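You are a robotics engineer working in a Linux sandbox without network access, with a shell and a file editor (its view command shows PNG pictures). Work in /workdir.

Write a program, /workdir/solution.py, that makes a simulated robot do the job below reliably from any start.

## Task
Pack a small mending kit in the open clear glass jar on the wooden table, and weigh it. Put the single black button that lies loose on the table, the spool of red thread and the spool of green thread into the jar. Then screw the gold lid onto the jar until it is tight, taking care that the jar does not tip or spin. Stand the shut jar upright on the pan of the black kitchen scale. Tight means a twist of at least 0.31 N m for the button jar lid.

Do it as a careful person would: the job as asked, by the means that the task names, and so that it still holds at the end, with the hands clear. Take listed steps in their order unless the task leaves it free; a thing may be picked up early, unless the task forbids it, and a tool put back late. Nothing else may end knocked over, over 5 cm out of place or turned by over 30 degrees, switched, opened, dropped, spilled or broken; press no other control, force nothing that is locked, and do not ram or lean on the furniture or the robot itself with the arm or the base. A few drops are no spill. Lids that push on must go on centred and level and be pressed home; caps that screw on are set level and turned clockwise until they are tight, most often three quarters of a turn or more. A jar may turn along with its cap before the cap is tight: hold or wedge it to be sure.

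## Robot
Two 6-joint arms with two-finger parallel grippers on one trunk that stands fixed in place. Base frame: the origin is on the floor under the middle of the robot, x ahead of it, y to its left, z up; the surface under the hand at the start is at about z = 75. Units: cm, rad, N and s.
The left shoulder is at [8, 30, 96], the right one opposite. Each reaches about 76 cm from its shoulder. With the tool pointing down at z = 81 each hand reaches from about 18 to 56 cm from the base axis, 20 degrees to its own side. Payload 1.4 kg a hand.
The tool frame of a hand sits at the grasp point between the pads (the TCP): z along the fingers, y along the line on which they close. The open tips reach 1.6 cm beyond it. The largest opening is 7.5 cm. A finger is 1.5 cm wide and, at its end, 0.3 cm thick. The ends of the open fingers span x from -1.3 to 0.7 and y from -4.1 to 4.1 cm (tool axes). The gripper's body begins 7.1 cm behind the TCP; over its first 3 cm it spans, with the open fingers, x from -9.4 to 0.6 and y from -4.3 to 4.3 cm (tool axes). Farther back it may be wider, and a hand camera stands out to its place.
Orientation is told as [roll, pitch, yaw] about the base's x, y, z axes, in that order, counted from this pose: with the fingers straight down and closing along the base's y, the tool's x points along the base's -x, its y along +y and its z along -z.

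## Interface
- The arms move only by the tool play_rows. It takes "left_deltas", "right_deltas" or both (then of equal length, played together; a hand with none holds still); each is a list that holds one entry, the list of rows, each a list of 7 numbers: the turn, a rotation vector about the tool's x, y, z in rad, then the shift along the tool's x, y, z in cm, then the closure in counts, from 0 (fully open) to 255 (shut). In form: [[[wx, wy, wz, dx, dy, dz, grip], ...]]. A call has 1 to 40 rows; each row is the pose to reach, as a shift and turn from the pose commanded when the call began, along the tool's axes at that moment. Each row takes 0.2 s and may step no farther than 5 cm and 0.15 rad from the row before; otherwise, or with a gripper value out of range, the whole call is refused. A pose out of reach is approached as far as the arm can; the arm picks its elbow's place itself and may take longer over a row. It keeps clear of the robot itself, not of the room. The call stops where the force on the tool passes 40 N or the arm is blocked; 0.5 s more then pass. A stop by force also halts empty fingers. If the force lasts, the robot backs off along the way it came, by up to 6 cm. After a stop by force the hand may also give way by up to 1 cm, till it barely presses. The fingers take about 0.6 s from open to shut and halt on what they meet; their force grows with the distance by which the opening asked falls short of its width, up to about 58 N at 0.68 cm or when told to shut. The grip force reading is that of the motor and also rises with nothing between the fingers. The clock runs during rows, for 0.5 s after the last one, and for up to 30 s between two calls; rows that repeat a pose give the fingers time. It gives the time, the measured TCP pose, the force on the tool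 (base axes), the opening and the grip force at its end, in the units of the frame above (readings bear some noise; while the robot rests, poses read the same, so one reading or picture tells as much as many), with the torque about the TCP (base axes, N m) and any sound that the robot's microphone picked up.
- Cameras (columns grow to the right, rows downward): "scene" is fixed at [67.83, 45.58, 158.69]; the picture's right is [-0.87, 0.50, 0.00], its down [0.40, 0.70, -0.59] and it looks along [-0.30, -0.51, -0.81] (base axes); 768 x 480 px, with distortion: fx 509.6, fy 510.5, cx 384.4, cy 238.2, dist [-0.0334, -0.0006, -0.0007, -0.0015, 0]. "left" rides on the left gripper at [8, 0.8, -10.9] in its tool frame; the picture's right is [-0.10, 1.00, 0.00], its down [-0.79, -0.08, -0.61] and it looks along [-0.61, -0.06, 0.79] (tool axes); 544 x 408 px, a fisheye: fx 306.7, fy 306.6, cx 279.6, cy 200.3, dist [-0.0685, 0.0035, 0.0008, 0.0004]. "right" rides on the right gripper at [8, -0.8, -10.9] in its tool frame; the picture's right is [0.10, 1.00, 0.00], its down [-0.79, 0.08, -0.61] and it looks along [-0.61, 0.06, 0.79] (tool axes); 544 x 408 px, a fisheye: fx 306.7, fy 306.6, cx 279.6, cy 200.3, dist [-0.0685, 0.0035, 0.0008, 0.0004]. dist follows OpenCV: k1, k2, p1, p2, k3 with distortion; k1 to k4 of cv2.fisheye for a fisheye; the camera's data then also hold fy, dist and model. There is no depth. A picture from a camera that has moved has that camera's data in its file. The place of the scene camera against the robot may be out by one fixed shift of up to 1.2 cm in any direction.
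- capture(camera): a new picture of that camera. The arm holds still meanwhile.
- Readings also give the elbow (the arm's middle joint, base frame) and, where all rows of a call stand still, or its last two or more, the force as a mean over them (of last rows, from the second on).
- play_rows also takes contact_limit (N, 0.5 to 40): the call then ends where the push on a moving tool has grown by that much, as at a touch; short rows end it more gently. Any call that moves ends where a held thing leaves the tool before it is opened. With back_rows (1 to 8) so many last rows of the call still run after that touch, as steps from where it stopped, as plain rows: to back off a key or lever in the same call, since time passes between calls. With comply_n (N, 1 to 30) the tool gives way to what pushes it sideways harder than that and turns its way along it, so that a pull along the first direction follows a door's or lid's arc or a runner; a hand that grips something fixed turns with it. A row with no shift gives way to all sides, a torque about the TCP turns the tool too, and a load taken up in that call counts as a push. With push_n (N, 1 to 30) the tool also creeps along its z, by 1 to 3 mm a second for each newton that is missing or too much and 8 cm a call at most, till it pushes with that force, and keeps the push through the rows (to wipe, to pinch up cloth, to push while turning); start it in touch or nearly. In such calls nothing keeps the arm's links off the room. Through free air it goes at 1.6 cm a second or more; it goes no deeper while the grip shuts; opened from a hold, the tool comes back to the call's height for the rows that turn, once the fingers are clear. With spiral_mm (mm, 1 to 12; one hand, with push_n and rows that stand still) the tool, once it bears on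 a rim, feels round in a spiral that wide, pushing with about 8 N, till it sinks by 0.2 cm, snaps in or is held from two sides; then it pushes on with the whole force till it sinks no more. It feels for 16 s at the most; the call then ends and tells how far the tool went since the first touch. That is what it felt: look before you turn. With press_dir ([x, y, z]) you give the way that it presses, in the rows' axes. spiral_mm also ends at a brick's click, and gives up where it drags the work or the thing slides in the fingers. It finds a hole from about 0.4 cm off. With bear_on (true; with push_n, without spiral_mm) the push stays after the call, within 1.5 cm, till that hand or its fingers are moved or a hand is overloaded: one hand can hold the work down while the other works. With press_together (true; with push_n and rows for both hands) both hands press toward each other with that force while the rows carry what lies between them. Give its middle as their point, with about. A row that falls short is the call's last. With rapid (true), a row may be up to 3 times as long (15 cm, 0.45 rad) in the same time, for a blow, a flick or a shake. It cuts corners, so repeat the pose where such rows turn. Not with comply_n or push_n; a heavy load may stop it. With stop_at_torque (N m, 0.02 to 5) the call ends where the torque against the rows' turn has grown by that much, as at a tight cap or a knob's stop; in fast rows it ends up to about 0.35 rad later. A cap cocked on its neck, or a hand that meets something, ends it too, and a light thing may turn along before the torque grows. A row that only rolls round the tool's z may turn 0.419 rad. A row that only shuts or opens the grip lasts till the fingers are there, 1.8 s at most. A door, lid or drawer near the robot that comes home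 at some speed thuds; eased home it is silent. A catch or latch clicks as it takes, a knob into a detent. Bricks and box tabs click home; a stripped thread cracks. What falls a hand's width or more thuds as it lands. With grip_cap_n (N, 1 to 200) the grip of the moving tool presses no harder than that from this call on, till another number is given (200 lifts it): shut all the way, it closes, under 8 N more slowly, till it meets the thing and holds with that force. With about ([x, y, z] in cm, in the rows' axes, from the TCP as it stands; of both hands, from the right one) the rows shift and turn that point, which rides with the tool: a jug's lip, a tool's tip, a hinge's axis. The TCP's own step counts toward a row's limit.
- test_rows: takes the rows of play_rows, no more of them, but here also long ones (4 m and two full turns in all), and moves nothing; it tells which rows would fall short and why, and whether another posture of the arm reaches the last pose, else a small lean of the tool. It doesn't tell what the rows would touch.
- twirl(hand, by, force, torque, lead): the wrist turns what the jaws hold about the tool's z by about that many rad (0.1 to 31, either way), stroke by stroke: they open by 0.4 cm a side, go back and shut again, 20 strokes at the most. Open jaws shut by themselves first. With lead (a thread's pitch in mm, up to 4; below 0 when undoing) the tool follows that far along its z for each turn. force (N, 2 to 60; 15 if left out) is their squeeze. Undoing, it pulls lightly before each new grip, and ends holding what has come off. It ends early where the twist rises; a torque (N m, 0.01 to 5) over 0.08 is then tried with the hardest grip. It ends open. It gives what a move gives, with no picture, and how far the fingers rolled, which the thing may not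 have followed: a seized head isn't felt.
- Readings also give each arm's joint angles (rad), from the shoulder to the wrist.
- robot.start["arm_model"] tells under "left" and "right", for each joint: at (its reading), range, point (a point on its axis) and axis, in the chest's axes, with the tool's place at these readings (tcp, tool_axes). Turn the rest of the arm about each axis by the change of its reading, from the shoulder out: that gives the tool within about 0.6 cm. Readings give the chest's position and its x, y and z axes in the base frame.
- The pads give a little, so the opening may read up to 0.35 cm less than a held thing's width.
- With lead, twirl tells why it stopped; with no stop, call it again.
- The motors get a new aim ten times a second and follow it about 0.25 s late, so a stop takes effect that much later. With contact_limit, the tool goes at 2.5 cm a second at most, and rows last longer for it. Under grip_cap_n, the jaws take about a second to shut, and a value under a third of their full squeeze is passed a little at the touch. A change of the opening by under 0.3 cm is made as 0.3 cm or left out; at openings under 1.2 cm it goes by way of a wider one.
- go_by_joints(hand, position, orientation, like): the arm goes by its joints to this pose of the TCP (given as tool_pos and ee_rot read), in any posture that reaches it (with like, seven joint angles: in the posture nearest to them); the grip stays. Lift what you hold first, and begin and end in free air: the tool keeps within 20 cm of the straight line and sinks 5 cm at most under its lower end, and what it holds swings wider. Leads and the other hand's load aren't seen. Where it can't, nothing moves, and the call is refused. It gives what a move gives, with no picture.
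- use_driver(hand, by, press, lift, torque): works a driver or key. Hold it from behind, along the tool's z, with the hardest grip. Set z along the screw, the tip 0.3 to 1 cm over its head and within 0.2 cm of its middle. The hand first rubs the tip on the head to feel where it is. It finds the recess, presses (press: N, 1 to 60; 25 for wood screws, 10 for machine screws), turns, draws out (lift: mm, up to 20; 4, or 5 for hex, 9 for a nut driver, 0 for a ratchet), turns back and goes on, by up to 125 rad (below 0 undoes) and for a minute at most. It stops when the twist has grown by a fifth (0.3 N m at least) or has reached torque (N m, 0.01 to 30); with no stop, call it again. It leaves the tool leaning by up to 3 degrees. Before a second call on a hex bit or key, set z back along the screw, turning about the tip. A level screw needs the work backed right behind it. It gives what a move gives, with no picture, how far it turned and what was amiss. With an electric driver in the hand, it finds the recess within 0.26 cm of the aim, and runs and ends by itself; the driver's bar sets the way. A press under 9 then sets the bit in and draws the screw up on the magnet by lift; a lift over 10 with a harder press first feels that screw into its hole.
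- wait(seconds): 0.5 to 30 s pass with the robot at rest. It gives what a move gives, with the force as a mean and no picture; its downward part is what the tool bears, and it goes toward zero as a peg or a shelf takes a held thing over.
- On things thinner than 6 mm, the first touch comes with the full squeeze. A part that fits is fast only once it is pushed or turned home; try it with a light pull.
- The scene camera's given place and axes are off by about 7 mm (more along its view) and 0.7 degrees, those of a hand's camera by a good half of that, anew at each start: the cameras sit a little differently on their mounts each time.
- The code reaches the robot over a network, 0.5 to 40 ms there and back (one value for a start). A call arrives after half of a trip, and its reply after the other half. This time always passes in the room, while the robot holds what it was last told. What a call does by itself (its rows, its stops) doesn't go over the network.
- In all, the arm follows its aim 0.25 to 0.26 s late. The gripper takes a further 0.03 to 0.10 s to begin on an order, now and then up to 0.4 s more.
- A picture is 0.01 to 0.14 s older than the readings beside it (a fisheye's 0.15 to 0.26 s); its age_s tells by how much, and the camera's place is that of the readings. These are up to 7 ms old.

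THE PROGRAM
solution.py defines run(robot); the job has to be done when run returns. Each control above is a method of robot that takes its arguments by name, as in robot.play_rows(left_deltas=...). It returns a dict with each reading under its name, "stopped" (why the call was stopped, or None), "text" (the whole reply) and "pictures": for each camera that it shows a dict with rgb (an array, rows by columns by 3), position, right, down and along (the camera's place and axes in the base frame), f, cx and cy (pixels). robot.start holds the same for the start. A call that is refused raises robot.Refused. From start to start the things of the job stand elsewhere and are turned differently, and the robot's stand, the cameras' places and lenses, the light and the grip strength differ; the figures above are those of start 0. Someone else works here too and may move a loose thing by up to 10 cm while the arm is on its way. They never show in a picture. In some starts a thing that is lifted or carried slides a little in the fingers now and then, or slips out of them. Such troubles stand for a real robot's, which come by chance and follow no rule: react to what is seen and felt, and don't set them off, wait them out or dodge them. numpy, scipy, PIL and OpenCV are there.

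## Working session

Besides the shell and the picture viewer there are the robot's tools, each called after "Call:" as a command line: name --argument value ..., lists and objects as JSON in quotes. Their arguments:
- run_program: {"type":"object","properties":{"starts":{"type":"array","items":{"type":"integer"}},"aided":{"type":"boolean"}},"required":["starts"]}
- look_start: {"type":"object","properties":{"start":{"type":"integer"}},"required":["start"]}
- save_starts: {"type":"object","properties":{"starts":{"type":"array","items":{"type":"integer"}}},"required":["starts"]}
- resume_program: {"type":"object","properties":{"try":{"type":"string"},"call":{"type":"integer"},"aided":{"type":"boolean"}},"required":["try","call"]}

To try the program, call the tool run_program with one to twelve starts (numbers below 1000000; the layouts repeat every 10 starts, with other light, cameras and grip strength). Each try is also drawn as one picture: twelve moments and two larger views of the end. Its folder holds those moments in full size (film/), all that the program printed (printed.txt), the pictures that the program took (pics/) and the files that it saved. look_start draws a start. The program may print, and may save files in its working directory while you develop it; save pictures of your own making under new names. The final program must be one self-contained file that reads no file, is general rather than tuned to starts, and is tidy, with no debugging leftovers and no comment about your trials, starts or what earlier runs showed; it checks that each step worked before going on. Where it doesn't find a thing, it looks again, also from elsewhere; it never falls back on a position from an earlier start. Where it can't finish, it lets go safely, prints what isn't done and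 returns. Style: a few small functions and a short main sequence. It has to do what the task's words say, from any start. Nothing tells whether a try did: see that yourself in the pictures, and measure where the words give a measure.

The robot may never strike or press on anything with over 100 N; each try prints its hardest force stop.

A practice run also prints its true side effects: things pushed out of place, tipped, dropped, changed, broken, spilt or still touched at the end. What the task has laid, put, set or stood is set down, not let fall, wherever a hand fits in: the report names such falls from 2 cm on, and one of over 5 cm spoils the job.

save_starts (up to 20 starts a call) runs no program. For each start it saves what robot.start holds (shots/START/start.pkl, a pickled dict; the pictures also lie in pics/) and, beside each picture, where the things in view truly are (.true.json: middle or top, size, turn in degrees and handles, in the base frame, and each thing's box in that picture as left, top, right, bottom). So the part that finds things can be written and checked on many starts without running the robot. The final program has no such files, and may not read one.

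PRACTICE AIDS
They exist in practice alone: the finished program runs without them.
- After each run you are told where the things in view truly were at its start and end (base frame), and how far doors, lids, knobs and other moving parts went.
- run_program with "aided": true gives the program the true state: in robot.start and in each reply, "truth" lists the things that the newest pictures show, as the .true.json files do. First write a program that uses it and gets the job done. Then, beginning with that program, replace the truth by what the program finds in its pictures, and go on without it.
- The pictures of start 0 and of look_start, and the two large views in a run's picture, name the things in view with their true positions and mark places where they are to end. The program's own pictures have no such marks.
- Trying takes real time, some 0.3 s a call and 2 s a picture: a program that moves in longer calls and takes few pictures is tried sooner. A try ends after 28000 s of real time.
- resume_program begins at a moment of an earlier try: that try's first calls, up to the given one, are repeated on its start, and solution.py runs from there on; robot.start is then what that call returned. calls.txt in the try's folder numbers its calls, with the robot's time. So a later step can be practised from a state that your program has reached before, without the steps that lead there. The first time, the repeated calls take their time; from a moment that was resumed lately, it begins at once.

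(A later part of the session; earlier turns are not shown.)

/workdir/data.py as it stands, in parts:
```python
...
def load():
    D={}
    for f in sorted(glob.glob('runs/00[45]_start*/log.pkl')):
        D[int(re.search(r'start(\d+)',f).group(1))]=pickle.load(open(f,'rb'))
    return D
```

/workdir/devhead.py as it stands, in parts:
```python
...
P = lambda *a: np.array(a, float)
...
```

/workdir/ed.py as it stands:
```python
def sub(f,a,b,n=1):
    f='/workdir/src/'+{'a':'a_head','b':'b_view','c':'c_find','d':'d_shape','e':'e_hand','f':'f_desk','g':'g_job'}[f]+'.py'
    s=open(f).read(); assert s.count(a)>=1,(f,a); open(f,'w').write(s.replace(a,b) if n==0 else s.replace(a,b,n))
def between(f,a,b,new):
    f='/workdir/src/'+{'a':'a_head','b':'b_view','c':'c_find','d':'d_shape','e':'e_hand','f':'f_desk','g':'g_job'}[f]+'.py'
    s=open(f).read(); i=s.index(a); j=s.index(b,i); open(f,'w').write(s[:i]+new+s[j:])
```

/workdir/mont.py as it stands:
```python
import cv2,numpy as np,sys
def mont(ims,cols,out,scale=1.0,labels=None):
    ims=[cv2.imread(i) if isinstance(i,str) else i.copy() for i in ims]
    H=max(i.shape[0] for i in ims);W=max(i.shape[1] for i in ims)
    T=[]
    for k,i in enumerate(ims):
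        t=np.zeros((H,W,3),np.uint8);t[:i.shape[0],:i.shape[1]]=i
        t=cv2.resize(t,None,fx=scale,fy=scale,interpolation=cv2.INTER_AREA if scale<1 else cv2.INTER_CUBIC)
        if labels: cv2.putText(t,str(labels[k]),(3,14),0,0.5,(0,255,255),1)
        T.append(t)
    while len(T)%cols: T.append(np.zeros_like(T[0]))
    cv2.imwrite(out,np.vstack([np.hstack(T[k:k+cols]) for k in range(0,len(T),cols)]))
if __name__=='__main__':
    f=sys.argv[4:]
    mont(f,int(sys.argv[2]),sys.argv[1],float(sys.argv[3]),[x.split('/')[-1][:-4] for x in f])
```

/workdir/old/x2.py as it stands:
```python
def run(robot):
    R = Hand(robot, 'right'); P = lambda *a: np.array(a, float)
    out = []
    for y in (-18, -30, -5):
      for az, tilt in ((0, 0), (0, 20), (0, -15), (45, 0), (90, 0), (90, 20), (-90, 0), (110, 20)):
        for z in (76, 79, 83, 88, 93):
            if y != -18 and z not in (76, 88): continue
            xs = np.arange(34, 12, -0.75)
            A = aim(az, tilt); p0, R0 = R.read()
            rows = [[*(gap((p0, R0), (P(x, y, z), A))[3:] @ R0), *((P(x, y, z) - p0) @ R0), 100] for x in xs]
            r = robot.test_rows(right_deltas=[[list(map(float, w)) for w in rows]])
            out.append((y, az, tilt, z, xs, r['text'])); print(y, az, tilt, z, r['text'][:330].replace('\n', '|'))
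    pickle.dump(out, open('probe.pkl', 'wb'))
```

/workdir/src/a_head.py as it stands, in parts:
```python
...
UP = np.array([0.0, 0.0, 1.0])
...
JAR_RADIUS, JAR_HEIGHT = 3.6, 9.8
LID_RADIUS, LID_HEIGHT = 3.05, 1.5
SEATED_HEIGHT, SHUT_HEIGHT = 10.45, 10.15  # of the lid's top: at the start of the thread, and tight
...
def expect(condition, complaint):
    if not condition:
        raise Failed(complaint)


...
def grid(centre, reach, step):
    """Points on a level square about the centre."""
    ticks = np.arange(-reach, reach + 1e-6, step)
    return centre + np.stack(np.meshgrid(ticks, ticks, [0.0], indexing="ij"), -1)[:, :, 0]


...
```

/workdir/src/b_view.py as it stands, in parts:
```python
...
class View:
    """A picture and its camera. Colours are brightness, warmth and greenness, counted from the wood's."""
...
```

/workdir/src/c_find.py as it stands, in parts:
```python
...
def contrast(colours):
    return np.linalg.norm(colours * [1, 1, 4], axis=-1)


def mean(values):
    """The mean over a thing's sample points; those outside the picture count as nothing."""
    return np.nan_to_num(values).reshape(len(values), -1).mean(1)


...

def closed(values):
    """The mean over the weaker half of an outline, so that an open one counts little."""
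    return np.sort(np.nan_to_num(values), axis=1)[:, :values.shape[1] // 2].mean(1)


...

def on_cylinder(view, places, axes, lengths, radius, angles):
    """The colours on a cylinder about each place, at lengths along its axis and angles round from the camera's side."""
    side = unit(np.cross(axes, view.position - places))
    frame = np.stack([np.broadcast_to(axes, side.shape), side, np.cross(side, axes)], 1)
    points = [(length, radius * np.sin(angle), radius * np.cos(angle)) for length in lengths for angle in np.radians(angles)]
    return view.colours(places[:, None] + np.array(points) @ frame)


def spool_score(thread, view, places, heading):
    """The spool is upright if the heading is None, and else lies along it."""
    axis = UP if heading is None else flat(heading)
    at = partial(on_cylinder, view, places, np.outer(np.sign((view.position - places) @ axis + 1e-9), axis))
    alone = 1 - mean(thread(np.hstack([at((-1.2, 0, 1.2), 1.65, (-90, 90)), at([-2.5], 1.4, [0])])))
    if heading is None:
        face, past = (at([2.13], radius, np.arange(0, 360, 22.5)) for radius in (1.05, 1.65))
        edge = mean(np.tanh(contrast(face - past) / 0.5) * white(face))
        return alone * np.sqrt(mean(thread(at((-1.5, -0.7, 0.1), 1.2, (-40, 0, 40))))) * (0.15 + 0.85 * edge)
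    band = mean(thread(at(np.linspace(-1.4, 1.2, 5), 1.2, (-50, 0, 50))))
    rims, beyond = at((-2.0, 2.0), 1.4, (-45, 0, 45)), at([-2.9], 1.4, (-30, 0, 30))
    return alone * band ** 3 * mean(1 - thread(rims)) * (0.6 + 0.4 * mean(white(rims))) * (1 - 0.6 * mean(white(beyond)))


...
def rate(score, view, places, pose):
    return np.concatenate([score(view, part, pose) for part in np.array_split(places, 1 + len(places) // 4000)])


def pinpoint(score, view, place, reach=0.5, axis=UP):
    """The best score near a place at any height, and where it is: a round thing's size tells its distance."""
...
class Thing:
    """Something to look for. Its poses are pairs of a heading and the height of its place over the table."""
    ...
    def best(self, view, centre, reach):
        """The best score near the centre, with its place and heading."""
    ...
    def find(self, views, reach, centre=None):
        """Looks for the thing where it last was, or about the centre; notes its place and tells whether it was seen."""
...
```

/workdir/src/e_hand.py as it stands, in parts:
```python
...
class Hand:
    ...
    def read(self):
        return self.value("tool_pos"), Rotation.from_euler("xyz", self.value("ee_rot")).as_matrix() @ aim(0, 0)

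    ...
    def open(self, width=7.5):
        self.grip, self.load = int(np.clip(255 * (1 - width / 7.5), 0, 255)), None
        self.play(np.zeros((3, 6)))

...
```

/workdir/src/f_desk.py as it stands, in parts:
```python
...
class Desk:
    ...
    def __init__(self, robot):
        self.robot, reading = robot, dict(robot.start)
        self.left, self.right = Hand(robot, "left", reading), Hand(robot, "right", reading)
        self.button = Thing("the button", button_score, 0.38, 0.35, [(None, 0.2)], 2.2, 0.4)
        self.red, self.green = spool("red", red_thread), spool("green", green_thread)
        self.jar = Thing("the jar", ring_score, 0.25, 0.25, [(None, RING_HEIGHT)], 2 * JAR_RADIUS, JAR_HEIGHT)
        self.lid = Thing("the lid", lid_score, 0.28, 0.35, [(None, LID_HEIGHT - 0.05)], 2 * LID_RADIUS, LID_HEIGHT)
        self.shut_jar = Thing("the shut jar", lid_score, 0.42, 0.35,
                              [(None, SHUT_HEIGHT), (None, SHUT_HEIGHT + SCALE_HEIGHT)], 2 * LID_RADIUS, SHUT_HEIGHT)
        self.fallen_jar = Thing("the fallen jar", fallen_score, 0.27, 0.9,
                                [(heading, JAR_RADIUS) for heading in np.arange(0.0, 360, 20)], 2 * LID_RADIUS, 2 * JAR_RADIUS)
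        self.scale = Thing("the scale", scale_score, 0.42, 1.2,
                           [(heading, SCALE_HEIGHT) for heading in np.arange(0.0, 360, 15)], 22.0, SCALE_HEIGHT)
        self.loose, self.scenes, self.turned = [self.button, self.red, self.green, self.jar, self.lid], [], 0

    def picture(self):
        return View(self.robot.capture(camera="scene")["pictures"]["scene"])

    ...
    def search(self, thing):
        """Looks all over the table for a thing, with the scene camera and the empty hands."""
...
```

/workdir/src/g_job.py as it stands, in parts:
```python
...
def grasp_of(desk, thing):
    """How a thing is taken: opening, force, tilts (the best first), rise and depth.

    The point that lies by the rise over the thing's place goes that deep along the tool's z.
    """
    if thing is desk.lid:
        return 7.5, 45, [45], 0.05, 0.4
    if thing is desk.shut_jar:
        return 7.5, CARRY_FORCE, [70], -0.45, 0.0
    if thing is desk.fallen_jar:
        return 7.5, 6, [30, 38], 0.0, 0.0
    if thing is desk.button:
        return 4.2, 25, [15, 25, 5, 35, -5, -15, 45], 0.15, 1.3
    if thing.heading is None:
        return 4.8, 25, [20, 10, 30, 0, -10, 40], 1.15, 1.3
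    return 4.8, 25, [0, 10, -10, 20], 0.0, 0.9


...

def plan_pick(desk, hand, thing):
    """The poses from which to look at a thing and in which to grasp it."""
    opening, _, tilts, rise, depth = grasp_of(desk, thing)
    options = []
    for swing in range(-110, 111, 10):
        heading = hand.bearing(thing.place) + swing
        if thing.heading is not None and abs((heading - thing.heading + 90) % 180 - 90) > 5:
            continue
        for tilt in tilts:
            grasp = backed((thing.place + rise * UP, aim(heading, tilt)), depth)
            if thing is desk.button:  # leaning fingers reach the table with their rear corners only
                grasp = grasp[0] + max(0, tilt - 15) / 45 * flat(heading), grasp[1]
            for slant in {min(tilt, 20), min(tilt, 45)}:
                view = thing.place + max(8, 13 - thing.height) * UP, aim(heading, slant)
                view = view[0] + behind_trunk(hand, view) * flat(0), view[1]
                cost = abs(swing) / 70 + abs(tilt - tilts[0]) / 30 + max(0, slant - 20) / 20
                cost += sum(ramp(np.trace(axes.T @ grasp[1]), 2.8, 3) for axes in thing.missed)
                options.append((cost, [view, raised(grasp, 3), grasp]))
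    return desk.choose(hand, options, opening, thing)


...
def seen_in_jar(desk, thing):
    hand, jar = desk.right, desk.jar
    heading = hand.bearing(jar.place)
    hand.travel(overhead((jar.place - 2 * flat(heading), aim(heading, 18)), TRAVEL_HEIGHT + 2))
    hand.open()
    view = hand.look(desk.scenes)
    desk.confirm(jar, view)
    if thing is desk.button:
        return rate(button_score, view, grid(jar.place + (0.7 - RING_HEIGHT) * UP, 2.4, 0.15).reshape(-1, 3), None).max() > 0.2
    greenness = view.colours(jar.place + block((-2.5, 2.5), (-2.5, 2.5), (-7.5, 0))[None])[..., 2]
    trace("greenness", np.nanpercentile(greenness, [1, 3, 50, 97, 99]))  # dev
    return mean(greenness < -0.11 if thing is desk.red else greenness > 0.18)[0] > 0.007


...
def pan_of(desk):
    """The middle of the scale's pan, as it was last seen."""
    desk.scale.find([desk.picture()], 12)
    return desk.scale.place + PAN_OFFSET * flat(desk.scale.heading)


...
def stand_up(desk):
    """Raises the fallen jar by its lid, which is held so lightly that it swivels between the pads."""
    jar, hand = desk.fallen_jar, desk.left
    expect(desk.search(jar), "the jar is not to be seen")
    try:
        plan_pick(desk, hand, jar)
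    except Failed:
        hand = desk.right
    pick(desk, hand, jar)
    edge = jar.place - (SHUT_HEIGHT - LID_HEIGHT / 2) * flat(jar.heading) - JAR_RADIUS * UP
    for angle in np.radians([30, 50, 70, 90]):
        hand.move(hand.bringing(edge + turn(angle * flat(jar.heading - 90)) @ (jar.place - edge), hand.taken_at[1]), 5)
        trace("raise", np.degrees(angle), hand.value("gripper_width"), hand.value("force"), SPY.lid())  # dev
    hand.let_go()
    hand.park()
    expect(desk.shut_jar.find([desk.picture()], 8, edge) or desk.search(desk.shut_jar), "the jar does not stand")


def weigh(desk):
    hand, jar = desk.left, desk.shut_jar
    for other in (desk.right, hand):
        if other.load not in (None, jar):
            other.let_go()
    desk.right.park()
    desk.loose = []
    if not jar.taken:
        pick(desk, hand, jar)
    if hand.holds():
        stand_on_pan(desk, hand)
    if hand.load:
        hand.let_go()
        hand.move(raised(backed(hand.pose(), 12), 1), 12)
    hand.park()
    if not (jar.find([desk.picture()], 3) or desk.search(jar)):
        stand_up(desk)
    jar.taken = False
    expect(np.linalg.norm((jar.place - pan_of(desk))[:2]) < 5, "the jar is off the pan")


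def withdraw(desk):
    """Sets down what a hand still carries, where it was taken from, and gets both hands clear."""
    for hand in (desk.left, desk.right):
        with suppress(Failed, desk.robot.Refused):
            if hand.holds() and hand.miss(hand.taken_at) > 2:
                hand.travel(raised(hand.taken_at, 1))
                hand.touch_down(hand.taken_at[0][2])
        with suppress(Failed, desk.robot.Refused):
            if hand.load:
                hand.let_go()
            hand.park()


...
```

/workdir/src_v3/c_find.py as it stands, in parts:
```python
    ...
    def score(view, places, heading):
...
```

```bash
cd /workdir; for s in 101 109 125 147 116; do echo == $s; sed -n '/TOPPLED/,$p' runs/031_start$s/trace.txt | grep -v -e ' fix ' -e ' match ' -e ' carry ' | sed 's/the //g; s/ t[0-9]* / /' | cut -c1-110 | head -32; done; echo == 138; sed -n '/TOPPLED/,$p' runs/031_start138/trace.txt | grep -v -e ' fix ' -e ' match ' | head -8 | cut -c1-120
```

```text
== 101
#278 TOPPLED 98.36 [42.76 11.65] TRUE [-0.5, 4.5, -0.1] tilt 91 jar 91
#281 find shut jar 0.02 [46.13 14.80 86.95] None 3
#302 find shut jar 0.23 [36.88 13.81 85.15] None 42
#323 find fallen jar 0.78 [41.47 23.60 78.60] 93.89 42
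#324 choose 1.14 [-90.23 30.00]
#325 choose 1.14 [-90.23 30.00]
#330 find fallen jar 0.60 [41.33 24.13 78.60] 95.00 2.50
#331 choose 1.14 [-89.43 30.00]
#334 find fallen jar 0.31 [40.83 23.83 78.60] 176.11 1
#336 shut left 6.12 6.70
#338 raise 30.00 6.09 [-4.30 1.00 -1.10] TRUE [-0.5, 3.5, 2.8] tilt 51 jar 51
#339 raise 50.00 6.03 [-4.60 -0.50 -0.40] TRUE [-0.2, 2.6, 3.7] tilt 36 jar 36
#340 raise 70.00 6.03 [-5.80 -0.30 0.00] TRUE [-0.1, 1.9, 4.1] tilt 24 jar 24
#341 raise 90.00 6.06 [-7.80 0.10 1.40] TRUE [0.3, 1.6, 4.2] tilt 23 jar 23
#346 find shut jar 0.68 [51.95 19.50 85.15] None 8
#347 find scale 0.53 [69.09 14.27 76.80] -6.67 12
#347 FAILED jar is off pan
#348 choose 0.00 [-12.88 70.00]
#352 find shut jar 0.81 [51.91 19.57 85.15] None 2.50
#353 choose 0.00 [-12.95 70.00]
#356 sight 0.71 [-0.13 0.03 0.32]
#359 shut left 5.97 27.90
#361 find scale 0.53 [69.09 14.31 76.80] -6.67 12
#369 find scale 0.33 [68.78 14.44 76.80] -5.56 12
#374 touch left 0.37 2 [-4.10 0.60 -0.10]
#380 find shut jar 0.71 [70.38 15.29 85.15] None 3
#381 find scale 0.48 [69.18 14.36 76.80] -7.22 12
== 109
#267 TOPPLED 27.72 [46.68 1.16] TRUE [3.6, 2.7, -0.1] tilt 91 jar 91
#270 find shut jar 0.12 [46.18 3.06 86.95] None 3
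#291 find shut jar 0.29 [68.90 -7.90 86.95] None 42
#312 find fallen jar 0.58 [51.10 16.40 78.60] 35.00 42
#313 choose 0.71 [33.24 30.00]
#314 choose 0.71 [33.24 30.00]
#319 find fallen jar 0.34 [51.30 16.63 78.60] 38.89 2.50
#320 choose 0.86 [43.58 30.00]
#324 find fallen jar 0.55 [51.17 16.50 78.60] 35.56 1
#326 shut left 6.14 5.60
#328 raise 30.00 6.12 [4.00 -2.30 -1.60] TRUE [3.0, 2.5, 2.3] tilt 60 jar 60
#329 raise 50.00 6.10 [4.50 -2.00 -2.60] TRUE [2.0, 1.7, 3.7] tilt 35 jar 35
#330 raise 70.00 6.10 [3.80 -2.80 -2.70] TRUE [0.5, 0.2, 4.5] tilt 8 jar 8
#331 raise 90.00 6.10 [3.60 -2.50 -2.20] TRUE [0.0, -0.4, 4.5] tilt 4 jar 4
#336 find shut jar 0.23 [41.27 9.66 85.15] None 8
#357 find shut jar 0.74 [40.95 9.73 85.15] None 42
#358 find scale 0.69 [68.07 10.62 76.80] -6.11 12
#358 FAILED jar is off pan
#359 choose 0.00 [-30.09 70.00]
#363 find shut jar 0.74 [41.08 9.87 85.15] None 2.50
#364 choose 0.00 [-29.84 70.00]
#367 sight 0.77 [-0.41 -0.02 -0.00]
#371 shut left 5.99 26.50
#373 find scale 0.70 [68.07 10.62 76.80] -6.11 12
#380 find scale 0.64 [68.02 10.62 76.80] -3.89 12
#385 touch left 0.39 2 [-2.90 0.80 0.60]
#391 find shut jar 0.55 [70.11 10.15 86.95] None 3
#392 find scale 0.67 [68.07 10.71 76.80] -4.44 12
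== 125
#262 TOPPLED 340.09 [48.08 -1.12] TRUE [4.3, -1.5, -0.1] tilt 91 jar 91
#265 find shut jar 0.02 [45.21 1.47 85.15] None 3
#286 find shut jar 0.22 [48.77 -33.46 85.15] None 42
#307 find fallen jar 0.74 [60.93 -4.27 78.60] 342.22 42
#308 choose 1.74 [-14.90 38.00]
#313 find fallen jar 0.59 [60.57 -4.87 78.60] 326.11 2.50
#313 FAILED there is no room to get at fallen jar
#316 find shut jar 0.02 [50.94 -3.60 85.15] None 3
#337 find shut jar 0.26 [55.07 -44.87 85.15] None 42
#358 find fallen jar 0.74 [61.03 -4.27 78.60] 342.22 42
#359 choose 1.74 [-14.94 38.00]
#364 find fallen jar 0.39 [60.53 -4.80 78.60] 342.78 2.50
#365 choose 1.74 [-15.20 38.00]
#368 find fallen jar 0.46 [60.27 -4.60 78.60] 333.33 1
#370 shut right 6.05 6.40
#372 raise 30.00 6.02 [5.50 3.30 -1.80] TRUE [4.1, -1.1, 1.7] tilt 68 jar 68
#373 raise 50.00 6.02 [5.20 4.70 -1.60] TRUE [3.1, -0.9, 3.1] tilt 46 jar 46
#374 raise 70.00 6.02 [5.30 3.60 0.00] TRUE [2.1, -0.7, 3.9] tilt 29 jar 29
#375 raise 90.00 6.02 [1.00 -0.70 1.50] TRUE [0.8, -0.1, 4.4] tilt 11 jar 11
#380 find shut jar 0.62 [47.86 1.76 85.15] None 8
#381 find scale 0.68 [73.67 4.18 76.80] -5.56 12
#381 FAILED jar is off pan
#382 choose 0.00 [-34.00 70.00]
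#386 find shut jar 0.71 [47.98 1.49 85.15] None 2.50
#387 choose 0.00 [-34.20 70.00]
#390 sight 0.81 [-0.74 0.36 0.53]
#395 shut left 5.98 28.60
#397 find scale 0.68 [73.71 4.18 76.80] -5.56 12
#405 find scale 0.64 [73.62 4.27 76.80] -6.11 12
#414 touch left 0.59 6 [-3.40 1.00 1.20]
#420 find shut jar 0.97 [73.52 4.25 85.15] None 3
#421 find scale 0.58 [73.49 4.18 76.80] -6.11 12
== 147
#304 TOPPLED 68.31 [39.34 2.46] TRUE [1.3, 4.4, -0.1] tilt 91 jar 91
#307 find shut jar 0.01 [37.38 -1.00 86.95] None 3
#328 find shut jar 0.28 [46.27 18.46 86.95] None 42
#349 find fallen jar 0.63 [43.93 15.90 78.60] 62.22 42
#350 choose 1.14 [59.60 30.00]
#351 choose 1.14 [59.60 30.00]
#356 find fallen jar 0.41 [43.87 15.77 78.60] 74.44 2.50
#357 choose 1.14 [-100.61 30.00]
#361 find fallen jar 0.34 [43.80 15.73 78.60] 223.89 1
#363 shut left 6.11 6.00
#365 raise 30.00 6.11 [-2.10 -0.50 -2.50] TRUE [0.7, 3.5, 2.9] tilt 51 jar 51
#366 raise 50.00 6.04 [-6.20 -0.30 -2.20] TRUE [0.0, 0.1, 4.5] tilt 2 jar 2
#367 raise 70.00 6.04 [-8.80 -0.30 -2.20] TRUE [0.2, 0.8, 4.4] tilt 10 jar 10
#368 raise 90.00 6.04 [-8.00 -0.70 -1.40] TRUE [0.3, 1.1, 4.4] tilt 15 jar 15
#370 ! d as far as arm can: row 3 (row 3: joint 4 at its end (1 is at shoulder); short by 1.4 cm and 0.0 rad)
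#371 ! d as far as arm can: row 2 (row 2: joint 4 at its end (1 is at shoulder); short by 2.4 cm and 0.0 rad)
#373 find shut jar 0.94 [52.40 21.76 85.15] None 8
#374 find scale 0.70 [71.00 5.78 76.80] -5.56 12
#374 FAILED jar is off pan
#375 choose 0.00 [-10.09 70.00]
#379 find shut jar 0.75 [52.30 21.68 85.15] None 2.50
#380 choose 0.00 [-10.04 70.00]
#383 sight 0.71 [-0.25 0.09 0.15]
#386 shut left 5.98 32.00
#388 find scale 0.71 [71.00 5.73 76.80] -6.11 12
#396 find scale 0.61 [70.96 5.60 76.80] -5.56 12
#404 touch left 0.47 5 [-7.80 2.60 1.60]
#410 find shut jar 0.82 [70.68 5.20 85.15] None 3
#411 find scale 0.61 [70.78 5.73 76.80] -6.11 12
== 116
#253 TOPPLED 265.50 [49.47 -1.70] TRUE [-1.0, -4.4, -0.1] tilt 91 jar 91
#256 find shut jar 0.09 [47.66 -4.97 86.95] None 3
#277 find shut jar 0.20 [50.16 -26.76 85.15] None 42
#298 find fallen jar 0.67 [44.23 -13.73 78.60] 257.22 42
#299 choose 1.88 [-98.85 38.00]
#300 choose 1.88 [-98.85 38.00]
#305 find fallen jar 0.26 [44.50 -13.33 78.60] 93.89 2.50
#305 find fallen jar 0.26 [44.53 -12.87 78.60] 93.33 12
#328 find fallen jar 0.69 [44.23 -13.80 78.60] 256.11 42
#329 choose 1.88 [-98.89 38.00]
#333 find fallen jar 0.39 [44.40 -13.30 78.60] 241.11 1
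#336 shut left 6.12 5.60
#338 raise 30.00 6.10 [5.30 -4.00 -1.60] TRUE [-0.8, -3.9, 2.2] tilt 62 jar 62
#339 raise 50.00 6.05 [5.10 -4.40 -2.20] TRUE [-0.7, -2.7, 3.6] tilt 38 jar 38
#340 raise 70.00 6.00 [-3.90 0.70 -3.90] TRUE [0.2, 0.3, 4.5] tilt 5 jar 5
#341 raise 90.00 5.98 [-4.70 2.50 -2.90] TRUE [0.1, 0.3, 4.5] tilt 4 jar 4
#346 find shut jar 0.75 [50.51 -2.58 85.15] None 8
#347 find scale 0.71 [69.67 14.09 76.80] -5.56 12
#347 FAILED jar is off pan
#348 choose 1.25 [-36.21 70.00]
#352 find shut jar 0.86 [50.33 -2.97 85.15] None 2.50
#353 choose 1.25 [-36.57 70.00]
#357 sight 0.79 [-0.28 0.21 0.18]
#360 shut left 5.98 27.30
#362 find scale 0.72 [69.53 14.09 76.80] -5.00 12
#370 find scale 0.63 [69.44 14.18 76.80] -6.67 12
#376 touch left 0.01 2 [-4.60 0.50 0.20]
#382 find shut jar 0.69 [70.95 12.62 85.15] None 3
#383 find scale 0.57 [69.44 14.00 76.80] -4.44 12
== 138
#291 t396 TOPPLED 186.60 [38.93 6.96] TRUE [-4.3, -1.3, -0.1] tilt 91 jar 91
#294 t400 find the shut jar 0.07 [40.73 6.49 85.15] None 3
#315 t428 find the shut jar 0.25 [40.25 -13.39 85.15] None 42
#336 t465 find the fallen jar 0.72 [26.87 2.73 78.60] 197.78 42
#336 t465 FAILED there is no room to get at the fallen jar
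#337 t465 find the shut jar 0.08 [40.57 8.40 85.15] None 3
#358 t504 find the shut jar 0.24 [39.99 -13.63 85.15] None 42
#379 t540 find the fallen jar 0.72 [26.90 2.77 78.60] 196.67 42
```

View /workdir/runs/031_start147/film.png

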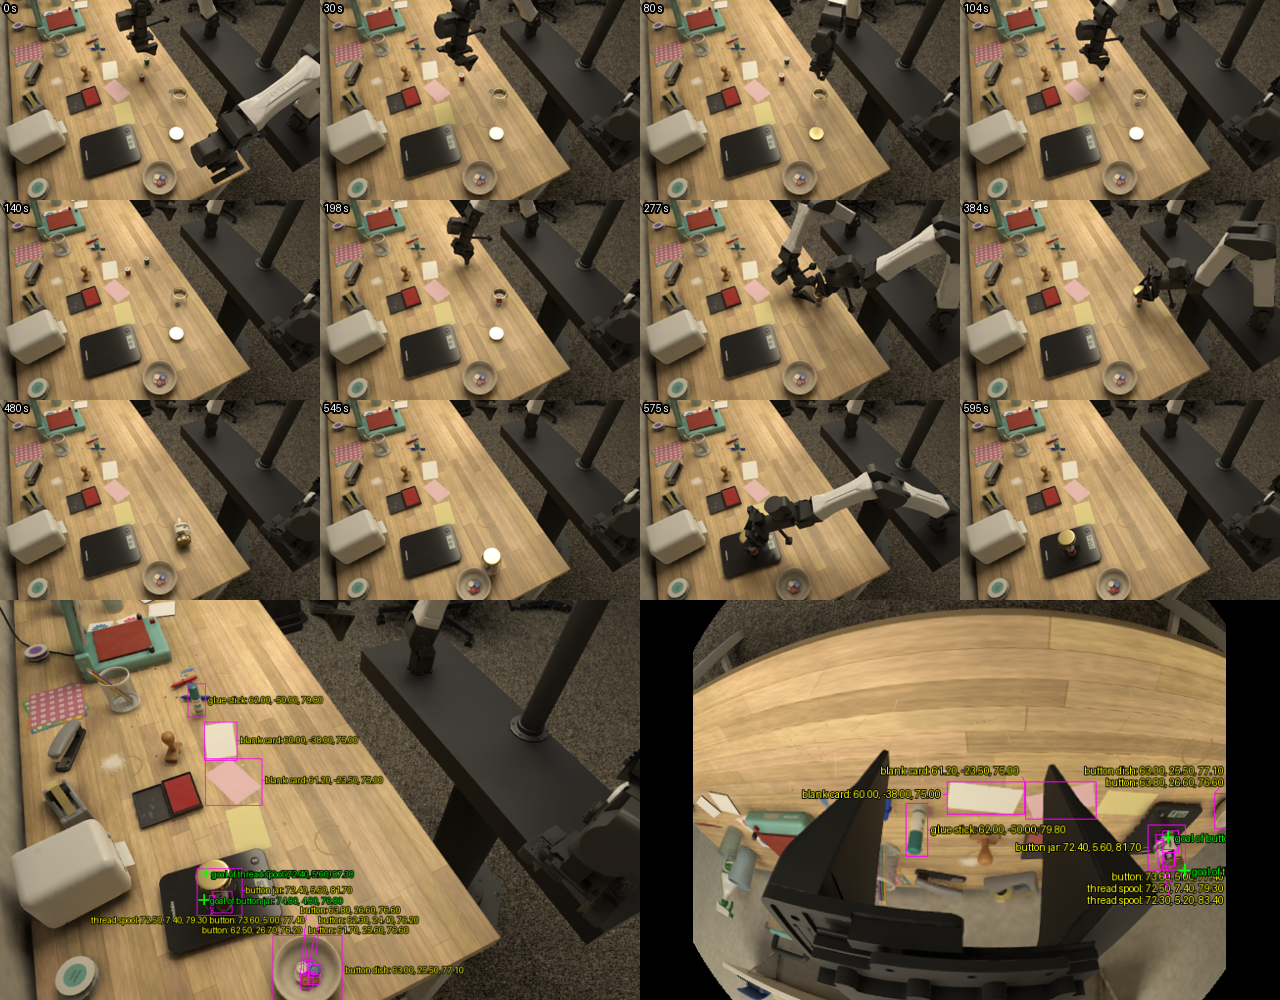

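```bash
cd /workdir && python3 - <<'E'
from ed import *
sub('f','''        self.fallen_jar = Thing("the fallen jar", fallen_score, 0.27, 0.9,
                                [(heading, JAR_RADIUS) for heading in np.arange(0.0, 360, 20)], 2 * LID_RADIUS, 2 * JAR_RADIUS)
''','')
sub('g',"    if thing is desk.fallen_jar:\n","    if thing.score is fallen_score:\n")
between('g','''    jar, hand = desk.fallen_jar''','''    try:
        plan_pick''','''    jar = Thing("the fallen jar", fallen_score, 0.27, 0.9, [(heading, JAR_RADIUS) for heading in np.arange(0.0, 360, 20)],
                2 * LID_RADIUS, 2 * JAR_RADIUS)
    expect(desk.search(jar), "the jar is not to be seen")
    jar.poses, hand = [(jar.heading, JAR_RADIUS)], desk.left
''')
between('g','''    if not (jar.find([desk.picture()], 3)''','''

def withdraw''','''    jar.taken = False
    pan = pan_of(desk)
    if rate(lid_score, desk.picture(), grid(pan + SHUT_HEIGHT * UP, 4.5, 0.1), None).max() < jar.least:
        if not desk.search(jar):
            stand_up(desk)
        expect(np.linalg.norm((jar.place - pan)[:2]) < 5, "the jar is off the pan")
''')
sub('c','''    return np.concatenate([score(view, part, pose)''','''    places = places.reshape(-1, 3)
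    return np.concatenate([score(view, part, pose)''')
sub('g',"2.4, 0.15).reshape(-1, 3), None)","2.4, 0.15), None)")
E
python3 - <<'E'
import pickle,sys,cv2,numpy as np,re
sys.path.insert(0,'/workdir')
from mont import mont
ims=[];tags=[]
for d,ns in(('024_start13',(192,196)),('024_start19',(208,212)),('024_start12',(231,235)),('024_start14',(242,246))):
    L=pickle.load(open(f'/workdir/runs/{d}/log.pkl','rb'))
    for n in ns:
        while L[n-1]['name']!='capture': n+=1
        ims.append(list(L[n-1]['r']['pictures'].values())[0]['rgb'][10:270,130:430,::-1].copy()); tags.append(d[-2:]+'#%d'%n)
mont(ims,4,'/workdir/v/a.png',1.3,tags)
E
```

```text
(no output)
```

View /workdir/v/a.png

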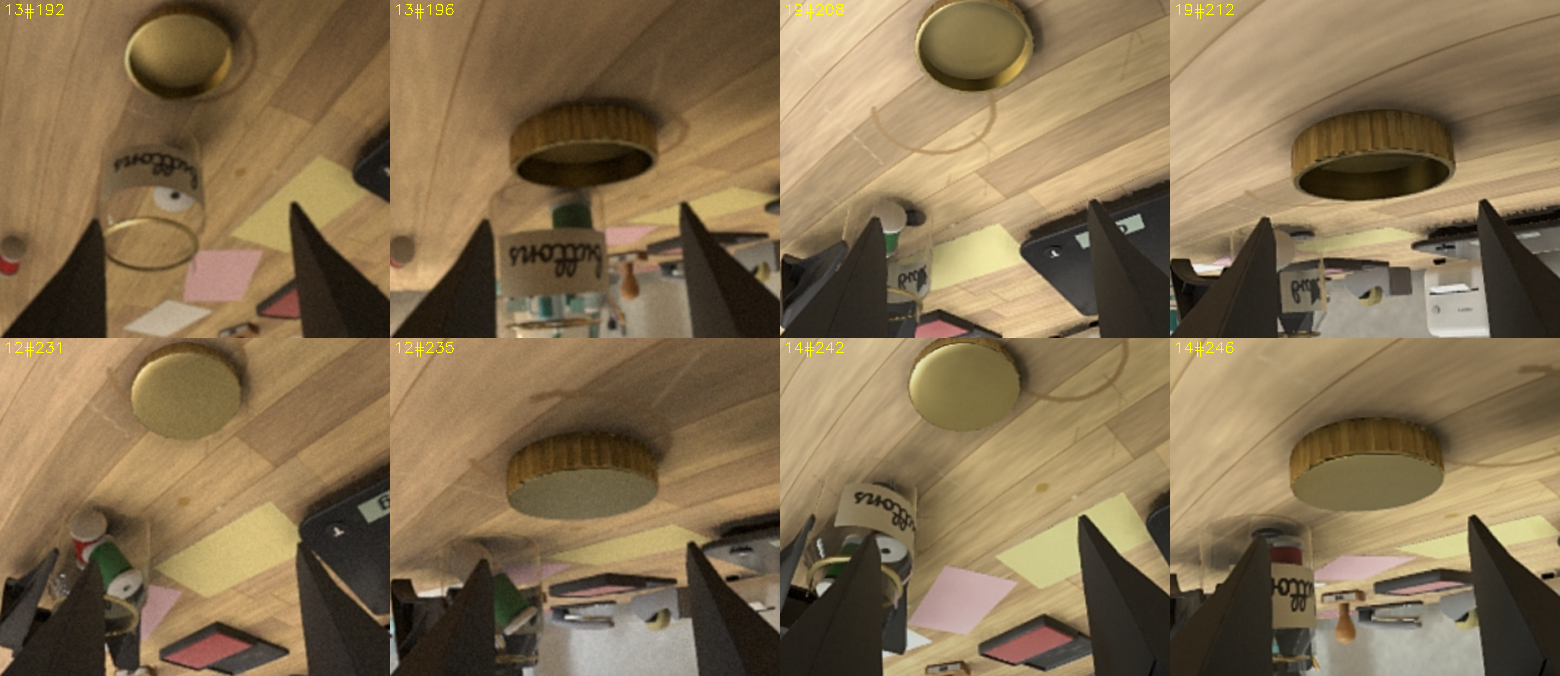

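```bash
cd /workdir && python3 - <<'E'
from ed import *
sub('c','def on_cylinder(','''def hollow_score(view, places, _heading):
    """How much a lid seems to lie on its back: the far edge of its floor then shows inside it."""
    floor, wall = (on_cylinder(view, places, UP, [length], radius, np.arange(120, 241, 10))
                   for length, radius in ((-1.35, 2.4), (-0.8, 2.8)))
    return mean(np.tanh(contrast(floor - wall) / 0.5))


def on_cylinder(''')
s=open('src/c_find.py').read()
i=s.index('def on_cylinder'); j=s.index('def spool_score'); blk=s[i:j]; s=s[:i]+s[j:]
s=s.replace('def closed(',blk+'def closed(')
open('src/c_find.py','w').write(s)
E
cat > t34.py <<'E'
import pickle,glob,json,numpy as np,sys,re,time
from multiprocessing import Pool
exec(''.join(open(f'src/{f}.py').read() for f in('a_head','b_view','c_find','d_shape')))
def trace(*a):pass
def one(d):
    L=pickle.load(open(d+'/log.pkl','rb')); out=[]
    for m in re.finditer(r'#(\d+) t\d+ find the lid (\S+) \[(.*?)\] None 2.50',open(d+'/trace.txt').read()):
        if float(m.group(2))<0.3: continue
        n=int(m.group(1)); v=View(L[n-1]['r']['pictures']['left'])
        T=Thing("", lid_score, 0.28, 0.35, [(None, LID_HEIGHT - 0.05+k) for k in(-1,0,1)], 6, 1.5)
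        sc,p,_=T.best(v,np.array(list(map(float,m.group(3).split()))),7); r,p=pinpoint(rim_score,v,p,0.5)
        out.append((round(float(hollow_score(v,p[None],None)[0]),2),d[5:],n,round(float(r),2)))
    return out
with Pool(2) as P: R=sorted(sum(P.map(one,glob.glob('runs/02[459]*')+glob.glob('runs/03[01]*')),[]))
print([r[0] for r in R]); print(R[-8:])
E
python3 t34.py
```

```text
[0.03, 0.03, 0.03, 0.03, 0.04, 0.04, 0.04, 0.04, 0.04, 0.04, 0.04, 0.04, 0.04, 0.05, 0.05, 0.05, 0.05, 0.05, 0.05, 0.06, 0.06, 0.06, 0.07, 0.07, 0.07, 0.08, 0.08, 0.08, 0.08, 0.09, 0.09, 0.1, 0.11, 0.11, 0.13, 0.14, 0.17, 0.17, 0.87, 0.91]
[(0.11, '029_start115', 136, 0.54), (0.11, '029_start123', 181, 0.45), (0.13, '024_start12', 170, 0.56), (0.14, '029_start122', 151, 0.63), (0.17, '024_start13', 147, 0.51), (0.17, '025_start28', 152, 0.55), (0.87, '024_start19', 208, 0.69), (0.91, '024_start13', 192, 0.73)]
```

```bash
cd /workdir && ls && cat mk.sh && wc -l src/*
```

```text
__pycache__
caps.py
collect.py
data.py
dev.py
devhead.py
ed.py
ev.py
ev2.py
ev3.py
fallen.pkl
geo.py
kin.py
lag.py
lg.py
lg2.py
lying.pkl
mk.sh
mont.py
o1.txt
off.py
old
pics
reg.pkl
rp.py
runs
shots
sol_v2.py
solution.py
src
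src_v1
src_v3
src_v4
start0
t12.py
t13.py
t14.py
t20.py
t21.py
t22.py
t23.py
t24.py
t25.py
t26.py
t27.py
t28.py
t29.py
t30.py
t31.py
t32.py
t33.py
t34.py
tr.py
v
vis.py
x0.py
x1.py
x2.py
x3.py
#!/bin/bash
# mk.sh [dev script]: builds solution.py
if [ -n "$1" ]; then cat src/*.py devhead.py $1 > solution.py; else cat src/*.py | grep -v '# dev$' > solution.py; fi
python3 -m py_compile solution.py && wc -l solution.py
   70 src/a_head.py
  115 src/b_view.py
  201 src/c_find.py
   30 src/d_shape.py
  207 src/e_hand.py
   96 src/f_desk.py
  409 src/g_job.py
 1128 total
```

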